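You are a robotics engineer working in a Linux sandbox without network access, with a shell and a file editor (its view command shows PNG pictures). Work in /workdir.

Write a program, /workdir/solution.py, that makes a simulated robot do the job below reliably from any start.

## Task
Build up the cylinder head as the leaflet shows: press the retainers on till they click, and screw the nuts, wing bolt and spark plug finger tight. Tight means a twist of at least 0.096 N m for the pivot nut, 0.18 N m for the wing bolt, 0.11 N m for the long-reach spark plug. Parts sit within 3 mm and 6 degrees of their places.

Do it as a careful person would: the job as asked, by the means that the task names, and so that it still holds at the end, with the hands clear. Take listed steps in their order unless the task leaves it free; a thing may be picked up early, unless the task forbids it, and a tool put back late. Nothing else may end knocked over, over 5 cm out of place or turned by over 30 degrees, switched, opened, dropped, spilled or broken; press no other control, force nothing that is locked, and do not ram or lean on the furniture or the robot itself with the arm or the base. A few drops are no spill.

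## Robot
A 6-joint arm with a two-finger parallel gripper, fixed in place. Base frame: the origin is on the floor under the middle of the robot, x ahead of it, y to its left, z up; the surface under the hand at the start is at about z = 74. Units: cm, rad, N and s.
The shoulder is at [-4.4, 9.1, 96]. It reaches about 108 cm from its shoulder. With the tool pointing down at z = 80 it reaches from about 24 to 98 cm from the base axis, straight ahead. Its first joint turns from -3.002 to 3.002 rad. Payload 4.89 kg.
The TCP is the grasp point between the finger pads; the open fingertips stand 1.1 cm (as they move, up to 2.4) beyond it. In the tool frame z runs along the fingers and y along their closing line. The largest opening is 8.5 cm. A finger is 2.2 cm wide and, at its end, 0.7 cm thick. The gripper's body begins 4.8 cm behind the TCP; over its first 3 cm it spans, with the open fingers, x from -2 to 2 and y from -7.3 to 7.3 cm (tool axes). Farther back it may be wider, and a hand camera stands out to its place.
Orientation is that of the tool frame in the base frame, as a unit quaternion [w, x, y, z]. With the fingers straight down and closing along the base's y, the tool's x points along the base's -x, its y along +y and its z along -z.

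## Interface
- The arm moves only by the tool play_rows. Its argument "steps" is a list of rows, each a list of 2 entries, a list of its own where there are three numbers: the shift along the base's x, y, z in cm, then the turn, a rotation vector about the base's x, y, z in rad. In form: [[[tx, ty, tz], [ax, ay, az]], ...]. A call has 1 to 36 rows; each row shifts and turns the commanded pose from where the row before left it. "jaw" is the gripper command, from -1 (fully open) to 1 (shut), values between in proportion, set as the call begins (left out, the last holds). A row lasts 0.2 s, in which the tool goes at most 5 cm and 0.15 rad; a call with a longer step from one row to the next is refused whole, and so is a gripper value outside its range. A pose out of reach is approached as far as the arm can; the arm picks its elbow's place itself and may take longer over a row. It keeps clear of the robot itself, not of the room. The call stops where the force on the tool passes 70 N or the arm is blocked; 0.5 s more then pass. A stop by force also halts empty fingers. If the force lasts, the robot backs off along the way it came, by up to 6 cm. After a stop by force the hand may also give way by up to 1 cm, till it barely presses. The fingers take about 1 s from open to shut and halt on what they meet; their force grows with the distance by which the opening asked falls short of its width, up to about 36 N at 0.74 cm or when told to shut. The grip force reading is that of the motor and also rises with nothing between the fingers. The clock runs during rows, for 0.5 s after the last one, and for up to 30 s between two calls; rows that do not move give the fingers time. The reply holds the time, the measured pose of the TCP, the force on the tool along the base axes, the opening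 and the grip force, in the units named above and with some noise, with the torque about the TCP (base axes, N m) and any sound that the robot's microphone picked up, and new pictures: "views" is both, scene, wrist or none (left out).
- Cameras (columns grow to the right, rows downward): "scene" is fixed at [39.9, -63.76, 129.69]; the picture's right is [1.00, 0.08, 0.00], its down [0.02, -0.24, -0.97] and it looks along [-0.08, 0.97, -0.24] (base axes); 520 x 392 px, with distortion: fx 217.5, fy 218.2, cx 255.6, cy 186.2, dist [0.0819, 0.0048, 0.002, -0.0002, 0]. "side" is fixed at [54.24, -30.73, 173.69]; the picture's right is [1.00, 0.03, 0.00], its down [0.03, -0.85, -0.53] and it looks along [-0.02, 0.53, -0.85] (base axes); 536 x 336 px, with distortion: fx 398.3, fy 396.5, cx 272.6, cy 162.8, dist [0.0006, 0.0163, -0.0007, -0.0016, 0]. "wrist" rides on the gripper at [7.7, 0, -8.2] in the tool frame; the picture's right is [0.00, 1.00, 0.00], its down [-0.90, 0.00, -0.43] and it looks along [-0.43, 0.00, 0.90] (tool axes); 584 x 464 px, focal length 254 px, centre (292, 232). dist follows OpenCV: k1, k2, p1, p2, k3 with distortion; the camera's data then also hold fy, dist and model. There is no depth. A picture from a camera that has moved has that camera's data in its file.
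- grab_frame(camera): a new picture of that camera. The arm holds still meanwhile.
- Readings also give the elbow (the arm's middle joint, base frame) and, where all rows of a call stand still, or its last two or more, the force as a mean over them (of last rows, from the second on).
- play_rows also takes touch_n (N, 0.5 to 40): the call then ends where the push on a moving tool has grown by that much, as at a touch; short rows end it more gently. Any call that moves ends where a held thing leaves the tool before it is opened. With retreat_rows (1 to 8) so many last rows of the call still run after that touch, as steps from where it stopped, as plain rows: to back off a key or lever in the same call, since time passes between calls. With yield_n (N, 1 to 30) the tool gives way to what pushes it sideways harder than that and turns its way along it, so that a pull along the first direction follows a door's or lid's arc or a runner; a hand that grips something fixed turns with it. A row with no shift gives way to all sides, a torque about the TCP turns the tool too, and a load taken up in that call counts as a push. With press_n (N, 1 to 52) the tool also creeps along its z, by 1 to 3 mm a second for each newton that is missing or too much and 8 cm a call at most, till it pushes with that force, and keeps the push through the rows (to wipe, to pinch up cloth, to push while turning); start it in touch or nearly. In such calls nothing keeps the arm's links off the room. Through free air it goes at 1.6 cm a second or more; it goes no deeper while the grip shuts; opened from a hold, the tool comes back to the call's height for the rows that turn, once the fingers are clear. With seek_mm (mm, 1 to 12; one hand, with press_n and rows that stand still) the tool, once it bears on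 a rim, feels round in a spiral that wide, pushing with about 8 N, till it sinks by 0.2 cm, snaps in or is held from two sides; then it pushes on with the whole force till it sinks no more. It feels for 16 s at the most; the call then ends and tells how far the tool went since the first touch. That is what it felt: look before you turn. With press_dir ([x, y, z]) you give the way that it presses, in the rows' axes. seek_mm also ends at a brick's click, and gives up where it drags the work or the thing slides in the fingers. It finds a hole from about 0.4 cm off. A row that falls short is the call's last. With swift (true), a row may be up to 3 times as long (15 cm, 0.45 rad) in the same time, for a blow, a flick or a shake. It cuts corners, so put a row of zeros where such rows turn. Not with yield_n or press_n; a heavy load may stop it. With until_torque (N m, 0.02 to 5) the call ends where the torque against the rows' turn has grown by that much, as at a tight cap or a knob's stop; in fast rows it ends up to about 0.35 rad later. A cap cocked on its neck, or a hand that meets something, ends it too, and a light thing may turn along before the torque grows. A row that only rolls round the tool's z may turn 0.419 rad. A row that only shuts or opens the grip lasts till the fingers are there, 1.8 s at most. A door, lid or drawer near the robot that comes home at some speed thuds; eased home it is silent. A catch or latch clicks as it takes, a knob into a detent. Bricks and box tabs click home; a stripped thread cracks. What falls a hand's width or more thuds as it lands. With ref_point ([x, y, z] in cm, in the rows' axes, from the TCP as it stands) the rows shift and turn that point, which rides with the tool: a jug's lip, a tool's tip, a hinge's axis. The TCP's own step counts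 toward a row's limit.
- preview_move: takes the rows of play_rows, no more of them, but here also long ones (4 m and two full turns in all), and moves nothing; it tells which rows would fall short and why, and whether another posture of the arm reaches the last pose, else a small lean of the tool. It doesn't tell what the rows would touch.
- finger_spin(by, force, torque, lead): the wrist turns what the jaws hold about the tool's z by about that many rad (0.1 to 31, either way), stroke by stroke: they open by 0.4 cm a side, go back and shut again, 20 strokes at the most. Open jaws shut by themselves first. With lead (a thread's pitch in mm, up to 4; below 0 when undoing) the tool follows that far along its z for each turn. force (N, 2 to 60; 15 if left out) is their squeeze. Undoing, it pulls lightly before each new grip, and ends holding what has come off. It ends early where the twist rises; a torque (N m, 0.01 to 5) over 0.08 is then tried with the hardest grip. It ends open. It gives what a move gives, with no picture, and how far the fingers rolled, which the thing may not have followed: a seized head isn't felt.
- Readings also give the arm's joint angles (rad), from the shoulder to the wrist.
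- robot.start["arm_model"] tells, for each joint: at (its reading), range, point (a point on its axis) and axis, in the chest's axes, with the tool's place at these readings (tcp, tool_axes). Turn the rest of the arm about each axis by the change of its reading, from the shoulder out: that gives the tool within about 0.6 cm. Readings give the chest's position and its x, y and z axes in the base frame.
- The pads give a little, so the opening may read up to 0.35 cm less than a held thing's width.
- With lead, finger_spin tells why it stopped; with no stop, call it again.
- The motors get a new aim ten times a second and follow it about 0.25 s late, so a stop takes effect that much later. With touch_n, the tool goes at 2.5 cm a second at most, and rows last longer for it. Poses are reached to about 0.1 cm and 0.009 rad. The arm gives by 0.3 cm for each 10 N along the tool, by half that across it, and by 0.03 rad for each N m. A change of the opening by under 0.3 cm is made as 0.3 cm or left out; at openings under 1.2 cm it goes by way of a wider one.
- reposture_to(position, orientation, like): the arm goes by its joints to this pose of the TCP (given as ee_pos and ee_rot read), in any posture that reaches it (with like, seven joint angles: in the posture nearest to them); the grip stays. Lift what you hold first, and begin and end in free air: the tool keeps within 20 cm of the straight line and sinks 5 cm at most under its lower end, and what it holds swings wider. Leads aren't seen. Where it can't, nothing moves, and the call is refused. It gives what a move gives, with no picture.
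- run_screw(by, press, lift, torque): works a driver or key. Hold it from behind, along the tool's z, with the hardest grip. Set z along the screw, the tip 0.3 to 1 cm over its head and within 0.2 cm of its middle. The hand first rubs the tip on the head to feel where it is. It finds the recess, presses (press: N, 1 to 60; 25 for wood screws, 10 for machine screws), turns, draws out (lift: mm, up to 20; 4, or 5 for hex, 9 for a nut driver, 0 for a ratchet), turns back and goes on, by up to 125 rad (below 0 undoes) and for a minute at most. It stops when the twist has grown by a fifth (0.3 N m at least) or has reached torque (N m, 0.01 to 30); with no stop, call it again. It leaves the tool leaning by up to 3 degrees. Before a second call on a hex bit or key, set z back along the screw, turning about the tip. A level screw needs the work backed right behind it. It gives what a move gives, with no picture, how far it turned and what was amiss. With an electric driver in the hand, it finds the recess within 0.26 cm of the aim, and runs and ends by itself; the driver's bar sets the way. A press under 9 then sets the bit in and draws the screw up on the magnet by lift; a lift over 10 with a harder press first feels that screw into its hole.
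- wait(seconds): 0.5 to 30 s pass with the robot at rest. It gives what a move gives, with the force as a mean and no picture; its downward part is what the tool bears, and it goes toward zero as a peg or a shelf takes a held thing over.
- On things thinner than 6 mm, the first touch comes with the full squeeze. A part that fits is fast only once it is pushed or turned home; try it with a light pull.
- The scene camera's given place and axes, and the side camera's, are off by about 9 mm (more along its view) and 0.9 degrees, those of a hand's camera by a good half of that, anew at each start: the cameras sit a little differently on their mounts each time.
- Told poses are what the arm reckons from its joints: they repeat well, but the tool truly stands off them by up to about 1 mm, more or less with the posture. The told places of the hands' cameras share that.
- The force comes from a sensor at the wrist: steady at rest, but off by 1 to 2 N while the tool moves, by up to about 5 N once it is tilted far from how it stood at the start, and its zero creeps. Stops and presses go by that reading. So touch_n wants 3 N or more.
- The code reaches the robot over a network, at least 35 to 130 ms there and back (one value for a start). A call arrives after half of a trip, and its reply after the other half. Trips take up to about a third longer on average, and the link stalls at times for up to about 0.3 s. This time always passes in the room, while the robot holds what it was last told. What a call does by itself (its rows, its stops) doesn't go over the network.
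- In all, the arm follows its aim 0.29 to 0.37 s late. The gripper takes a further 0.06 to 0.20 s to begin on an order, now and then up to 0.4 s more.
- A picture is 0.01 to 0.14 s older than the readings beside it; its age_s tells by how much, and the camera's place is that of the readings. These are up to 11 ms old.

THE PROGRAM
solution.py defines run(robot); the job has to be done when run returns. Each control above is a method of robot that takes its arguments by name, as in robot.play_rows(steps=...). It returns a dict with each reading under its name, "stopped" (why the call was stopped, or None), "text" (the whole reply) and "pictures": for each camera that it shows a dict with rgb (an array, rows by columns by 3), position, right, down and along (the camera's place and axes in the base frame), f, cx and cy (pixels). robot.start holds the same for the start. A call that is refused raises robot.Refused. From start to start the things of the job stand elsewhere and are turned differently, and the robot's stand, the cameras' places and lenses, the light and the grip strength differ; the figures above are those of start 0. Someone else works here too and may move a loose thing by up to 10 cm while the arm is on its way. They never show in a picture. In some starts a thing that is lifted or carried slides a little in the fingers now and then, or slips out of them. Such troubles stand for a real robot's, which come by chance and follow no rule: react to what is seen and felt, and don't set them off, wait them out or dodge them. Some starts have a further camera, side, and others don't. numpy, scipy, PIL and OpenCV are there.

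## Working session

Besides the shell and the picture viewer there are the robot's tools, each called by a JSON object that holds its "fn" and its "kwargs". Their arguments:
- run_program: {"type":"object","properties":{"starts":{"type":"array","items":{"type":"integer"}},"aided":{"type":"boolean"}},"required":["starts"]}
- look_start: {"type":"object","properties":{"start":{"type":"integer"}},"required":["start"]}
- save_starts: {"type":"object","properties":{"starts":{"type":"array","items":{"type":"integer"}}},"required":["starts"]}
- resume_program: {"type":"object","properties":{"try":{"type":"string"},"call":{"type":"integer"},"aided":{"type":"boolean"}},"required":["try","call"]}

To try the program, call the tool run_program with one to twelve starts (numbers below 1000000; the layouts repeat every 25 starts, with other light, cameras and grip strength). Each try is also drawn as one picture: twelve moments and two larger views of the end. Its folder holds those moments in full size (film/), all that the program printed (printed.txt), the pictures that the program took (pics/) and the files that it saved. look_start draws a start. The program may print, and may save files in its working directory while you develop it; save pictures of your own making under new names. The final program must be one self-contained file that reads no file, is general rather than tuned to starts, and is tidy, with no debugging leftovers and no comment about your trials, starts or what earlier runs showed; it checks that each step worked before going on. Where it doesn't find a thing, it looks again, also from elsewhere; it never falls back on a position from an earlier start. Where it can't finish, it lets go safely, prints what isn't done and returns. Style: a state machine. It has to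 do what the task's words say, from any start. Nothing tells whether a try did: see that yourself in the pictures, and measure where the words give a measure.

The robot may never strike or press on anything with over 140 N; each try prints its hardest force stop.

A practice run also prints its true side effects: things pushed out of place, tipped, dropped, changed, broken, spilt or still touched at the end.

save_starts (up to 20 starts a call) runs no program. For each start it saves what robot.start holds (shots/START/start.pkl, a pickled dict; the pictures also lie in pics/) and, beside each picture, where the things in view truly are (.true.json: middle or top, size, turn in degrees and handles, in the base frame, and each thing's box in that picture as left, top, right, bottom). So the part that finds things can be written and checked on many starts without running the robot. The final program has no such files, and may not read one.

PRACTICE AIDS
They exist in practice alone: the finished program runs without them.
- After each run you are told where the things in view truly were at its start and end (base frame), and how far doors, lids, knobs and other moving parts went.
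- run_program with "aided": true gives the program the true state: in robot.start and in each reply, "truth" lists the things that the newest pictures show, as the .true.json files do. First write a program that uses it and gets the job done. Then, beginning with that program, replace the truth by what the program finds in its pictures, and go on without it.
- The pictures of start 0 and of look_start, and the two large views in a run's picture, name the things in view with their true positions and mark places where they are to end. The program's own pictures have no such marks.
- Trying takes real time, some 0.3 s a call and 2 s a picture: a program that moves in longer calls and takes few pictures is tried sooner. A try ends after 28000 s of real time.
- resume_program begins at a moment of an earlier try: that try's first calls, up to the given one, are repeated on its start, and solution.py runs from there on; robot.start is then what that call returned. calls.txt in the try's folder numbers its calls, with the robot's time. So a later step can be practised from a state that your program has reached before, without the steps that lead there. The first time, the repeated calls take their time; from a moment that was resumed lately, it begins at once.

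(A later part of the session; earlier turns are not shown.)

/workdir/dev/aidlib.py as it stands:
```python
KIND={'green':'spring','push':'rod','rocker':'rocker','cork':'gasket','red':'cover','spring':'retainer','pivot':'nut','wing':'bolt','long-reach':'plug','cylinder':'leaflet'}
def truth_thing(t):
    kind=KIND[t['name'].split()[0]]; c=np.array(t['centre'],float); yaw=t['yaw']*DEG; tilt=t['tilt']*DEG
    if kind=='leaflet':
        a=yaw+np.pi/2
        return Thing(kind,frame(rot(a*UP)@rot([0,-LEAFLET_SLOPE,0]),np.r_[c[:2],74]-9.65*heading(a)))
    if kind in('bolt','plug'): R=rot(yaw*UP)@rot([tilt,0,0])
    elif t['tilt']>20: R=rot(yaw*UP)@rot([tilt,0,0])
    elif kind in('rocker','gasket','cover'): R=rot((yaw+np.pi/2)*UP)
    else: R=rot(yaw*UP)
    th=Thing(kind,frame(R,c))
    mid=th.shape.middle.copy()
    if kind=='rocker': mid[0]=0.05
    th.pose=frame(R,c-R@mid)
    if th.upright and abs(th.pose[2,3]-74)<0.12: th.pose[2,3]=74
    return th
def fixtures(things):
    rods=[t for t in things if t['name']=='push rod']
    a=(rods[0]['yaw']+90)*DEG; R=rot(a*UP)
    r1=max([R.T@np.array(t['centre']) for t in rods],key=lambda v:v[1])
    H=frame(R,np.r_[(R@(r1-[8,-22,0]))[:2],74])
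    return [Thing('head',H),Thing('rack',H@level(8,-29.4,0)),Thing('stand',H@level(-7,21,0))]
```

```bash
cd /workdir; ls; ls src dev; wc -l src/*; cat dev/build.sh
```

```text
dev
pics
runs
shots
solution.py
src
start0
dev:
aidlib.py
ba.py
build.sh
cal_test.py
chk_test.py
collect.py
crops.py
dims.py
drop.py
ed.py
fall_test.py
find_test.py
hands.py
hb.py
hlib.py
id2.py
id_test.py
lay.py
lg.sh
lint.py
log.py
m1.py
m2.py
m3.py
m4.py
old_bench.py
orth.py
plan_test.py
pr.sh
probes.py
rlib.py
route_test.py
sol_033.py
sol_046.py
src_v0
src_v1
src_v2
src_v3
src_v4
src_v5
story.sh
t1.py
t2.py
t3.py
t4.py
t5.py
tools.py
vlib.py
x1.py
x10.py
x11.py
x12.py
x2.py
x20.py
x3.py
x4.py
x5.py
x6.py
x7.py
x8.py
x9.py
x_head.py
xbase.py

src:
10_geometry.py
20_arm.py
30_bench.py
40_planner.py
50_vision.py
55_search.py
57_change.py
58_eyes.py
60_job.py
   130 src/10_geometry.py
   188 src/20_arm.py
   317 src/30_bench.py
   383 src/40_planner.py
   268 src/50_vision.py
   112 src/55_search.py
    87 src/57_change.py
   216 src/58_eyes.py
   609 src/60_job.py
  2310 total
#!/bin/bash
# build.sh final | build.sh [kind,kind,...] [drop kinds] [chance] [late]
cd /workdir
if [ "$1" = final ]; then cat src/[1-9]*.py > solution.py; else (cat src/[1-9]*.py dev/aidlib.py; echo "ONLY='$1'.split(',') if '$1' else None"; cat dev/log.py; if [ -n "$2" ]; then echo "DROP='$2'; CHANCE=${3:-1}; LATE=${4:-0}"; cat dev/drop.py; fi) > solution.py; fi
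python -c "import ast;ast.parse(open('solution.py').read())" && python -m pyflakes solution.py 2>/dev/null | head; wc -l solution.py
```

```bash
cd /workdir; cat src/10_geometry* src/20_arm* src/30_bench*
```

```text
"""Builds up a cylinder head as its leaflet shows, guided by the wrist camera and by touch.

Lengths are in cm and angles in rad. A pose is a 4 x 4 matrix in the robot's base frame.
"""
import collections
import contextlib
import copy
import enum
import functools
import itertools

import cv2
import numpy as np
from scipy import fft
from scipy.ndimage import distance_transform_edt, maximum_filter1d
from scipy.optimize import least_squares
from scipy.spatial.transform import Rotation

# ---------------------------------------------------------------------------------------------
# Poses
# ---------------------------------------------------------------------------------------------

DEG = np.pi / 180
FULL = 2 * np.pi
UP = np.array([0.0, 0.0, 1.0])


def frame(rotation=None, origin=(0, 0, 0)):
    pose = np.eye(4)
    if rotation is not None:
        pose[:3, :3] = rotation
    pose[:3, 3] = origin
    return pose


def rot(vector):
    return cv2.Rodrigues(np.asarray(vector, float))[0]


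def rotvec(rotation):
    return Rotation.from_matrix(rotation).as_rotvec()


def level(x, y, z, yaw=0.0):
    """An upright pose."""
    return frame(rot(yaw * UP), (x, y, z))


def shifted(pose, shift):
    return frame(pose[:3, :3], pose[:3, 3] + shift)


def turned(pose, vector, pivot):
    """The pose turned by a rotation vector about a point."""
    rotation = rot(vector)
    return frame(rotation @ pose[:3, :3], pivot + rotation @ (pose[:3, 3] - pivot))


def inverse(pose):
    return frame(pose[:3, :3].T, -pose[:3, :3].T @ pose[:3, 3])


def apply(pose, points):
    return np.asarray(points, float) @ pose[:3, :3].T + pose[:3, 3]


def apply_each(poses, points):
    return points @ poses[:, :3, :3].transpose(0, 2, 1) + poses[:, None, :3, 3]


def unit(vectors):
    return vectors / np.maximum(np.linalg.norm(vectors, axis=-1, keepdims=True), 1e-9)


def wrap(angle):
    return (angle + np.pi) % (2 * np.pi) - np.pi


def azimuth(vector):
    return np.arctan2(vector[1], vector[0])


def heading(angle):
    return np.array([np.cos(angle), np.sin(angle), 0.0])


def swing(source, target):
    """The smallest rotation vector that takes one unit vector to another."""
    axis = np.cross(source, target)
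    return unit(axis) * np.arctan2(np.linalg.norm(axis), np.dot(source, target))


def gap(a, b):
    """The level distance between two poses."""
    return np.hypot(*(a[:2, 3] - b[:2, 3]))


def hand(yaw, lean=0.0, roll=0.0):
    """A tool orientation: fingers down and closing along y, then leant about the closing line
    (camera upward if positive), rolled across it and turned about the vertical."""
    return rot(yaw * UP) @ rot([roll, 0, 0]) @ rot([0, lean, 0]) @ np.diag([-1.0, 1.0, -1.0])


def tilt_and_yaw(pose):
    tilt = swing(-UP, pose[:3, 2])
    return tilt, azimuth(-(rot(-tilt) @ pose[:3, 0]))


def line(a, b, step, angle=0.1):
    """Poses from a (left out) to b along a straight line, for small changes of orientation."""
    shift, turn = b[:3, 3] - a[:3, 3], rotvec(b[:3, :3] @ a[:3, :3].T)
    count = int(max(1, np.ceil(np.linalg.norm(shift) / step), np.ceil(np.linalg.norm(turn) / angle)))
    return [frame(rot(turn * s) @ a[:3, :3], a[:3, 3] + shift * s)
            for s in np.arange(1, count + 1) / count]


class Setback(Exception):
    """A step did not go as planned; the job tries again from a safe state."""


class NoWay(Setback):
    """The arm cannot get to a pose without touching something."""


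class Missed(Setback):
    """The held part did not find its way in."""


class Slip(Setback):
    """The held part left the fingers."""


# ---------------------------------------------------------------------------------------------
# The arm
# ---------------------------------------------------------------------------------------------

MAX_OPENING = 8.5
PAD_HALF_WIDTH = 1.1
PAD_THICKNESS = 0.7
ROLL_LIMIT = 2.88
# The upper arm meets the robot's own mast if it leans farther back than this.
BACKWARD_LEAN = 8 * DEG
TOUCH = 4.0
FIRM_TOUCH = 9.0
CAMERA_PLACE = np.array([7.7, 0.0, -8.2])
STILL = [[0.0, 0.0, 0.0], [0.0, 0.0, 0.0]]


def fingertip(opening):
    """How far the fingertips stand beyond the TCP."""
    return np.interp(opening, [0, 1, 2, 3, 4, 5, 7, 8.5],
                     [2.41, 2.45, 2.44, 2.36, 2.25, 2.10, 1.63, 1.10])


@functools.lru_cache(32)
def hand_balls(opening):
    """Balls (x, y, z, radius) in the tool frame that cover the fingers, the gripper and its camera."""
    tip, half = fingertip(opening), opening / 2
    finger = []
    for back, thickness in ((0, 0.7), (0.7, 1.1), (1.5, 1.1), (2.3, 1.2), (3.1, 1.3), (3.9, 1.7)):
        finger += [(x, half + y, tip - back, 0.0)
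                   for x in np.linspace(-PAD_HALF_WIDTH, PAD_HALF_WIDTH, 5) for y in (0, thickness)]
    share = opening / MAX_OPENING
    outer = np.linspace((half + 2.5, tip - 5.1), (5.5 + 0.9 * share, -6.8 - 1.5 * share), 6)
    inner = np.linspace((0.9, half + 0.9, tip - 4.6), (1.35, 1.3, -8.2), 5)
    finger += [(x, y, z, 0.85) for y, z in outer for x in (-0.7, 0.7)]
    finger += [(side * x, y, z, 0.8) for x, y, z in inner for side in (-1, 1)]
    body = ([(0, y, -7.0, 2.3) for y in (-3.6, -1.8, 0, 1.8, 3.6)]
            + [(0, 0, z, 4.45) for z in np.arange(-9.5, -20, -2.0)]
            + [(-3.3, y, z, 2.05) for y in (-1.8, 0, 1.8) for z in (-9.8, -11.5)]
            + [(0, y, z, 2.2) for y in (-3.8, 3.8) for z in (-13, -15.2)]
            + [(0, 0, z, 5.2) for z in (-21, -24, -27)]
            + [(8.5, 0, -9.7, 3.2), (5.5, 0, -11, 2.4)])
    return np.vstack([finger, np.multiply(finger, [1, -1, 1, 1]), body])


class Kinematics:
    """Closed-form joint angles of the arm in the posture that it starts in."""

    def __init__(self, start):
        model = start["arm_model"]
        origin, axes = np.array(start["chest position"]), np.array(start["chest axes"])
        points = origin + np.array(model["point"]) @ axes
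        joint_axes = np.array(model["axis"]) @ axes
        side = joint_axes[1]

        def span(a, b):
            return np.linalg.norm(np.cross(points[a] - points[b], side))

        self.base = points[0]
        self.upper, self.fore = span(3, 1), span(4, 3)
        self.fore_offset = (points[4] - points[0]) @ side
        self.offset = (points[6] - points[0]) @ side
        self.wrist = (points[5] - points[6]) @ joint_axes[5]
        self.tool = (origin + np.array(model["tcp"]) @ axes - points[5]) @ joint_axes[6]

    def solve(self, poses):
        """For each pose: is it well within reach, the first and last joint, and balls on the arm."""
        poses = np.asarray(poses).reshape(-1, 4, 4)
        across, along = poses[:, :3, 0], poses[:, :3, 2]
        centre = poses[:, :3, 3] - self.tool * along - self.base
        radius = np.maximum(np.hypot(centre[:, 0], centre[:, 1]), self.offset)
        first = np.arctan2(centre[:, 1], centre[:, 0]) - np.arcsin(self.offset / radius)
        out = np.stack([np.cos(first), np.sin(first), 0 * first], 1)
        side = np.cross(UP, out)
        link = unit(np.cross(side, along))
        wrist = centre + self.wrist * link
        forward, height = (wrist * out).sum(1), wrist[:, 2]
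        reach = np.hypot(forward, height)
        last = np.arctan2((np.cross(link, across) * along).sum(1), (link * across).sum(1))
        cosine = (self.upper ** 2 + reach ** 2 - self.fore ** 2) / (2 * self.upper * reach)
        lean = (np.arctan2(forward, height) - np.arccos(np.clip(cosine, -1, 1)))[:, None]
        fine = ((reach < self.upper + self.fore - 0.6) & (reach > 19) & (lean[:, 0] > -BACKWARD_LEAN)
                & (abs(last) < ROLL_LIMIT) & (abs((side * along).sum(1)) < 0.9))
        elbow = self.upper * (np.sin(lean) * out + np.cos(lean) * UP) + self.fore_offset * side
        fore_end = wrist + (self.fore_offset - self.offset) * side
        centres = [wrist, wrist + 2.5 * link, (wrist + centre) / 2, centre - 2.5 * link,
                   (wrist + fore_end) / 2, fore_end - 2 * side]
        centres += [fore_end + share * (elbow - fore_end) for share in (0, 0.15, 0.3, 0.5)]
        return fine, first, last, np.stack(centres, 1) + self.base


class Arm:
    """Plays poses as rows and keeps the newest readings."""

    def __init__(self, robot):
        self.robot = robot
        self.kinematics = Kinematics(robot.start)
        self.sounds = []
        self.read(robot.start)
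        self.opening = self.width

    def read(self, reply):
        w, x, y, z = reply["ee_rot"]
        self.reply = reply
        self.pose = frame(Rotation.from_quat([x, y, z, w]).as_matrix(), reply["ee_pos"])
        self.width, self.roll = reply["width"], reply["joint angles"][-1]
        self.torque = reply["torque"][2]
        self.force = np.array(reply.get("mean force", reply["wrist_force"]))
        self.sounds += [text for text in reply.get("text", "").splitlines() if text.startswith("heard")]

    def heard(self, sound):
        return any(sound in text for text in self.sounds)

    def call(self, rows, **options):
        """One call of play_rows. Tells whether it stopped early."""
        try:
            self.read(self.robot.play_rows(steps=rows, **options))
        except self.robot.Refused as refusal:
            raise Setback(f"a move was refused: {refusal}") from refusal
        stopped = self.reply["stopped"] or ""
        if "left the tool" in stopped:
            raise Slip("the part slipped out of the fingers")
        if "out of reach" in self.reply["text"]:
            raise Setback("a pose was out of reach")
        return bool(stopped)

    def play(self, poses, rest=0, **options):
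        """Goes through the poses, one to a row. Tells whether a touch or a twist ended the move."""
        rows, aim = [], self.pose
        for pose in poses:
            shift = np.round(pose[:3, 3] - aim[:3, 3], 2)
            turn = np.round(rotvec(pose[:3, :3] @ aim[:3, :3].T), 4)
            aim = frame(rot(turn) @ aim[:3, :3], aim[:3, 3] + shift)
            rows.append([shift.tolist(), turn.tolist()])
        rows += [STILL] * rest
        for first in range(0, len(rows), 36):
            if self.call(rows[first:first + 36], **options):
                if "touch_n" not in options and "until_torque" not in options:
                    raise Setback("the arm was stopped on its way")
                return True
        return False

    def go(self, pose, step=1.0, **options):
        return self.play(line(self.pose, pose, step), **options)

    def slide(self, shift, step=1.0, **options):
        return self.go(shifted(self.pose, shift), step, **options)

    def feel(self, pose, step=0.12, force=TOUCH):
        """Creeps toward a pose. Tells whether it touched something on the way."""
        return self.go(pose, step, touch_n=force)

    def turn(self, angle, pivot, step, **options):
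        """Turns the tool clockwise about a vertical axis."""
        angles = np.linspace(0, angle, int(abs(angle) / step) + 2)[1:]
        return self.play([turned(self.pose, -part * UP, pivot) for part in angles], **options)

    def rest(self, rows=3, **options):
        self.call([STILL] * rows, **options)

    def jaw(self, opening):
        """The gripper command for an opening."""
        self.opening = float(np.clip(opening, 0, MAX_OPENING))
        return 1 - 2 * self.opening / MAX_OPENING

    def set_jaws(self, opening):
        """Opens or shuts the fingers and waits till they stand still."""
        self.rest(1, jaw=self.jaw(opening))
        for _ in range(4):
            before = self.width
            if abs(before - self.opening) < 0.12:
                return
            self.rest(1)
            if abs(self.width - before) < 0.06:
                return

    def twist(self, readings):
        """The torque about the vertical, at rest."""
        values = []
        for _ in range(readings):
            self.rest(1)
            values.append(self.torque)
        return np.mean(values)

    def picture(self):
        self.rest(1, views="wrist")
        return self.reply["pictures"]["wrist"]


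# ---------------------------------------------------------------------------------------------
# Shapes
# ---------------------------------------------------------------------------------------------


class Solid:
    """A convex body between two level outlines. The camera looks for its edges unless it is
    'plain'; a 'mark' is only a line on another body."""

    def __init__(self, bottom, top, z0, z1, role="body"):
        self.low = np.c_[bottom, np.full(len(bottom), z0)]
        self.high = np.c_[top, np.full(len(top), z1)]
        self.role = role
        self.round = False

    def moved(self, pose):
        self.low, self.high = apply(pose, self.low), apply(pose, self.high)
        return self

    def faces(self):
        """The normals of the sides, the bottom and the top, and a point on each."""
        sides = unit(np.cross(np.roll(self.low, -1, 0) - self.low, self.high - self.low))
        up = unit(np.cross(self.low, np.roll(self.low, -1, 0)).sum(0))
        return np.vstack([sides, -up, up]), np.vstack([self.low, self.low[0], self.high[0]])

    def points(self):
        """Points all over the sides."""
        rings = np.linspace(self.low, self.high, int(np.linalg.norm(self.high[0] - self.low[0]) / 1.5) + 2)
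        if self.round:
            return rings[:, ::4].reshape(-1, 3)
        return np.vstack([np.linspace(a, b, int(np.linalg.norm(b - a) / 2.5) + 1, endpoint=False)
                          for ring in rings for a, b in zip(ring, np.roll(ring, -1, 0))])

    def edges(self, spacing):
        """Rows of a point on an edge, the edge's direction and the normals of its two faces."""
        *sides, down, up = self.faces()[0]
        lines = []
        for k, side in enumerate(sides):
            following = (k + 1) % len(sides)
            lines.append((self.high[k], self.high[following], side, up))
            if self.role == "body":
                lines.append((self.low[k], self.low[following], side, down))
                lines.append((self.low[k], self.high[k], sides[k - 1], side))
        rows = []
        for a, b, first, second in lines:
            count = int(np.linalg.norm(b - a) / spacing + 0.7)
            rows += [(a + (b - a) * (k + 0.5) / count, unit(b - a), first, second) for k in range(count)]
        return rows


def polygon(width, sides):
    """The outline of a regular polygon, by its width across the flats."""
    angles = (np.arange(sides) + 0.5) * 2 * np.pi / sides
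    return width / 2 / np.cos(np.pi / sides) * np.c_[np.cos(angles), np.sin(angles)]


def oblong(half_x, half_y, corner=0.0):
    """The outline of a rectangle with rounded corners."""
    steps = np.linspace(0, np.pi / 2, 4) if corner else [0.0]
    return np.array([np.array([sx * (half_x - corner), sy * (half_y - corner)])
                     + corner * heading(k * np.pi / 2 + step)[:2]
                     for k, (sx, sy) in enumerate([(1, 1), (-1, 1), (-1, -1), (1, -1)]) for step in steps])


def prism(outline, z0, z1, at=(0, 0), role="body"):
    outline = np.add(outline, at)
    return Solid(outline, outline, z0, z1, role)


def drum(width, z0, z1, at=(0, 0), top=None, role="body"):
    sides = 20 if width > 1 else 16
    solid = Solid(polygon(width, sides) + at, polygon(top or width, sides) + at, z0, z1, role)
    solid.round = True
    return solid


def mark(outline, z, at=(0, 0)):
    return prism(outline, z - 0.01, z, at, "mark")


def hole(width, z, at=(0, 0)):
    return mark(polygon(width, 12 if width > 0.7 else 8), z, at)


class Shape:
    """Solids joined to one thing, with points along the edges that a camera can see of it."""

    def __init__(self, solids, spacing=0.25, margin=0.0):
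        self.margin = margin
        self.bodies = [solid for solid in solids if solid.role != "mark"]
        faces = [solid.faces() for solid in self.bodies]
        self.normals = np.vstack([normals for normals, _ in faces])
        self.offsets = np.concatenate([(normals * points).sum(1) for normals, points in faces])
        self.firsts = np.cumsum([0] + [len(normals) for normals, _ in faces[:-1]])
        self.corners = [np.vstack([solid.low, solid.high]) for solid in self.bodies]
        low = np.array([corners.min(0) for corners in self.corners])
        high = np.array([corners.max(0) for corners in self.corners])
        self.centres, self.halves = (low + high) / 2, (high - low) / 2
        self.round = np.array([solid.round for solid in self.bodies])
        self.middle = (low.min(0) + high.max(0)) / 2
        self.radius = np.linalg.norm(np.vstack(self.corners) - self.middle, axis=1).max()
        edges, marks = [np.array([row for solid in solids if solid.role == role
                                  for row in solid.edges(spacing)]).reshape(-1, 4, 3)
                        for role in ("body", "mark")]
        point, _, first, second = edges.transpose(1, 0, 2)
        buried = sum(self.contains(point + 0.02 * way) for way in (first + second, first - second, second - first))
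        self.edges = np.vstack([edges[buried % 2 == 0], marks])

    def contains(self, points):
        heights = points @ self.normals.T - self.offsets
        return (np.maximum.reduceat(heights, self.firsts, 1) < 0).any(1)

    def hides(self, points, eye):
        """Whether the shape stands between each point and the eye."""
        near = points @ self.normals.T - self.offsets + 0.02
        far = eye @ self.normals.T - self.offsets + 0.02
        share = near / np.where(near == far, 1e-9, near - far)
        enter = np.where(near > 0, np.where(far > 0, 2, share), 0)
        leave = np.where(far > 0, share, 1)
        return (np.maximum.reduceat(enter, self.firsts, 1) < np.minimum.reduceat(leave, self.firsts, 1)).any(1)

    def outline(self, eye):
        """Which edge points show from the eye: creases, and the contours of round faces."""
        point, _, first, second = self.edges.transpose(1, 0, 2)
        a, b = ((eye - point) * first).sum(1) > 0, ((eye - point) * second).sum(1) > 0
        shown = np.flatnonzero(np.where((first * second).sum(1) > 0.8, a != b, a | b))
        return shown[~self.hides(point[shown], eye)]

    def distance(self, points):
        """How far each point is from the boxes and drums round the bodies; negative inside."""
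        offset = np.abs(points[..., None, :] - self.centres)
        excess = offset - self.halves
        radial = np.hypot(offset[..., 0], offset[..., 1]) - self.halves[:, 0]
        excess[..., 0] = np.where(self.round, radial, excess[..., 0])
        excess[..., 1] = np.where(self.round, -99, excess[..., 1])
        each = np.linalg.norm(np.maximum(excess, 0), axis=-1) + np.minimum(excess.max(-1), 0)
        return each.min(-1) - self.margin


# ---------------------------------------------------------------------------------------------
# What stands on the bench
# ---------------------------------------------------------------------------------------------

# The head's frame has its origin on the table under the centre post, x toward the valves and the
# plug hole toward -y. A part's frame has its origin at the end that goes on first and its z upward
# when fitted; a rocker's x points to its tapered end.
SIDES = (-2.6, 2.6)
VALVE_X, SOCKET_X = 2.6, -2.4
PLUG_HOLE = (0.0, -9.0)
STUD_TOP = 16.0
RACK_HOLES = {"rod": [(0, 7.45), (0, 2.95)], "bolt": [(0, -2.03)], "plug": [(0, -7.32)]}
STAND_HEIGHT = 1.4
LEAFLET_SLOPE = 54 * DEG
WING = np.array([(0.3, 8.2), (1.1, 8.2), (1.75, 8.95), (1.73, 9.72), (1.0, 9.76), (0.3, 9.05)])
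STANDING = frame()
ON_EDGE = frame(rot([np.pi / 2, 0, 0]))
FLIPPED = frame(rot([np.pi, 0, 0]))

SHAPES = {
    "spring": Shape([drum(2.21, 0, 2.37), hole(1.68, 2.37)]),
    "retainer": Shape([drum(1.55, 0, 0.3), drum(2.31, 0.3, 1.07), hole(0.7, 1.07), hole(0.7, 0).moved(FLIPPED)]),
    "nut": Shape([prism(polygon(1.66, 6), 0.03, 1.14), hole(0.95, 1.2), hole(1.6, 1.2)]),
    "rod": Shape([drum(0.55, 0.2, 10.25)], 0.32),
    "rocker": Shape([drum(1.87, 0.47, 1.33), drum(1.5, 0, 1.33, (-2.42, 0)), hole(0.97, 1.33),
                     prism([(-2.42, -0.74), (0, -0.74), (0, 0.74), (-2.42, 0.74)], 0.47, 1.33),
                     prism([(0, -0.85), (3.13, -0.41), (3.13, 0.41), (0, 0.85)], 0.47, 1.33),
                     prism(oblong(0.35, 0.3), 0, 0.47, (2.6, 0)),
                     hole(0.97, -0.47).moved(FLIPPED), hole(0.9, 0, (-2.42, 0)).moved(FLIPPED)]),
    "gasket": Shape([prism(oblong(0.35, 5.3), 0, 0.27, (x, 0), "plain") for x in (-5.03, 5.03)]
                    + [prism(oblong(4.9, 0.35), 0, 0.27, (0, y), "plain") for y in (-5.45, 5.45)]
                    + [mark(oblong(5.39, 5.8, 0.8), 0.28), mark(oblong(4.68, 5.09, 0.55), 0.28)], 0.45),
    "cover": Shape([Solid(oblong(5.36, 5.76, 0.7), oblong(4.74, 5.14, 0.7), 0, 6.5),
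                    prism(oblong(1.68, 2.3, 0.6), 6.5, 8.07), hole(0.7, 8.07)], 0.35),
    "bolt": Shape([drum(0.58, 0, 7.75), drum(1.62, 7.75, 7.95), drum(1.06, 7.95, 9.0)]
                  + [prism(WING, -0.2, 0.2).moved(level(0, 0, 0, yaw) @ ON_EDGE) for yaw in (0, np.pi)]),
    "plug": Shape([drum(1.35, 0, 1.87), drum(1.92, 1.87, 2.95), prism(polygon(2.1, 6), 2.95, 4.02),
                   drum(1.3, 4.02, 7.2, top=1.02), drum(0.45, 7.2, 8.1)]),
    "head": Shape([prism(oblong(7, 10), 0, 0.65, (0, -2.2)),
                   prism(oblong(5.2, 5.6, 1), 0.65, 9.4, role="plain"),
                   prism(oblong(5.38, 5.78), 9.4, 10.03), drum(1.78, 10.03, 12.03), hole(1.3, 12.03),
                   mark(oblong(4.62, 5.02, 0.5), 10.7), mark(oblong(4.42, 4.82, 0.3), 10.7),
                   prism(oblong(2, 2.65), 0.65, 4.4, (0, -7.65), "plain"),
                   prism(oblong(3.6, 3.4), 4.4, 7.7, (0, -8.4), "plain"),
                   prism(oblong(1.9, 2.9), 7.7, 8.47, (0, -7.9), "plain"), hole(1.5, 8.47, PLUG_HOLE),
                   prism(oblong(3.1, 1.5), 4.7, 9.3, (0, 6.5), "plain")]
                  + [prism(oblong(0.1, 4.9), 10, 10.4, (x, 0), "plain") for x in (-4.52, 4.52)]
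                  + [prism(oblong(4.5, 0.1), 10, 10.4, (0, y), "plain") for y in (-4.92, 4.92)]
                  + [drum(1.1, 0.65, 1.2, (x, y), role="plain") for x in (-6.1, 6.1) for y in (-11.15, 6.8)]
                  + [solid for y in SIDES for solid in (
                      drum(1.3, 10, 10.55, (SOCKET_X, y), role="plain"), hole(1.0, 10.6, (SOCKET_X, y)),
                      drum(1.4, 10, 13.6, (0, y), role="plain"), drum(0.78, 13.6, STUD_TOP, (0, y)),
                      drum(0.6, 10, 13.5, (VALVE_X, y), role="plain"))], 0.3),
    "rack": Shape([prism(oblong(1.67, 9.46), 0, 3), hole(0.72, 3, *RACK_HOLES["bolt"]),
                   hole(1.5, 3, *RACK_HOLES["plug"])], 0.3),
    "stand": Shape([prism(oblong(6, 4.3), 0, STAND_HEIGHT, role="plain")]),
    "leaflet": Shape([prism(oblong(16.4, 21), -25, 0, (16.4, 0), "plain"),
                      mark(oblong(16.4, 21), 0.01, (16.4, 0))], 1.0, margin=0.5),
}
NAMES = {"spring": "valve spring", "retainer": "spring retainer", "rod": "push rod", "rocker": "rocker arm",
         "nut": "pivot nut", "gasket": "cover gasket", "cover": "rocker cover", "bolt": "wing bolt",
         "plug": "spark plug"}
SHAFTS = ("rod", "bolt", "plug")
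REVERSIBLE = ("spring", "rod", "nut", "gasket")


def grounded(kind, rotation, lift=0.0):
    """The pose in which a part, turned so, just touches the ground."""
    return frame(rotation, (lift - (np.vstack(SHAPES[kind].corners) @ rotation[2]).min()) * UP)


def lying(kind, roll=0.0, lift=0.0):
    """A part's pose on its side, with its top end toward +x. The bolt rests on its collar."""
    pitch = 4.8 * DEG if kind == "bolt" else 0.0
    return grounded(kind, rot([0, np.pi / 2 - pitch, 0]) @ rot(roll * UP), lift)


def overturned(kind):
    return grounded(kind, FLIPPED[:3, :3])


class Thing:
    """Something on the bench. It is askew if it need not lie flat on the table."""

    def __init__(self, kind, pose, shape=None, askew=False):
        self.kind, self.pose = kind, pose
        self.shape = shape or SHAPES[kind]
        self.fitted, self.askew = False, askew
        self.failed_grasps = []

    @property
    def middle(self):
        return apply(self.pose, self.shape.middle)

    @property
    def upright(self):
        return self.pose[2, 2] > 0.95

    @property
    def on_its_side(self):
        return abs(self.pose[2, 2]) < 0.7

    @property
    def upside_down(self):
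        return self.pose[2, 2] <= -0.7

    @property
    def roll(self):
        """How a thing on its side is turned about its own axis."""
        return azimuth(self.pose[2, :2] * (-1, 1))

    @property
    def bottom(self):
        return apply(self.pose, np.vstack(self.shape.corners))[:, 2].min()

    @property
    def top(self):
        return apply(self.pose, np.vstack(self.shape.corners))[:, 2].max()

    def points(self):
        """Points all over the thing's bodies, in its own frame."""
        return np.vstack([solid.points() for solid in self.shape.bodies])

    def distance(self, points):
        return self.shape.distance(apply(inverse(self.pose), points))

    def hides(self, points, eye):
        back = inverse(self.pose)
        return self.shape.hides(apply(back, points), apply(back, eye))


class Bench:
    """The table's height, the things found on it and the outline of the area that they cover."""

    def __init__(self, table):
        self.table = table
        self.things, self.unseen, self.mirages = [], [], []
        self.area = None

    def all(self, kind):
        return [thing for thing in self.things if thing.kind == kind]

    def loose(self, kind):
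        return [thing for thing in self.all(kind) if not thing.fitted]

    @property
    def head(self):
        return self.all("head")[0]

    def outline_area(self):
        """Notes the area among the things, which is sure to be on the table."""
        spots = [thing.pose[:2, 3] for thing in self.things]
        self.area = cv2.convexHull(np.array(spots, np.float32))

    def room_round(self, thing, skip=()):
        """How near the thing comes to another one; negative if they overlap."""
        return self.distance(apply(thing.pose, thing.points()), [thing, *skip, *self.unseen]).min()

    def admits(self, thing):
        """Whether the thing can be where it seems to be. A shaft may stand in a hole, and other
        parts may sit round the head's studs or in the gasket's stand."""
        if thing.kind in SHAFTS and thing.upright:
            return True
        hollow = self.all("stand") + self.unseen
        apart = self.distance(thing.middle + [0 * UP, 0.4 * UP], [thing, *self.all("head"), *hollow]).min()
        return (apart > 0.15 and self.room_round(thing, hollow) > -0.55 and thing.bottom > self.table - 0.4
                and all(np.linalg.norm(thing.middle - point) > 1.5 for point in self.mirages))

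    def distance(self, points, skip=(), limit=9.0):
        """How far each point is from the nearest thing, up to a limit."""
        nearest = np.full(np.shape(points)[:-1], limit)
        for thing in self.things + self.unseen:
            if thing not in skip:
                close = np.linalg.norm(points - thing.middle, axis=-1) < thing.shape.radius + limit
                nearest[close] = np.minimum(nearest[close], thing.distance(points[close]))
        return nearest
```

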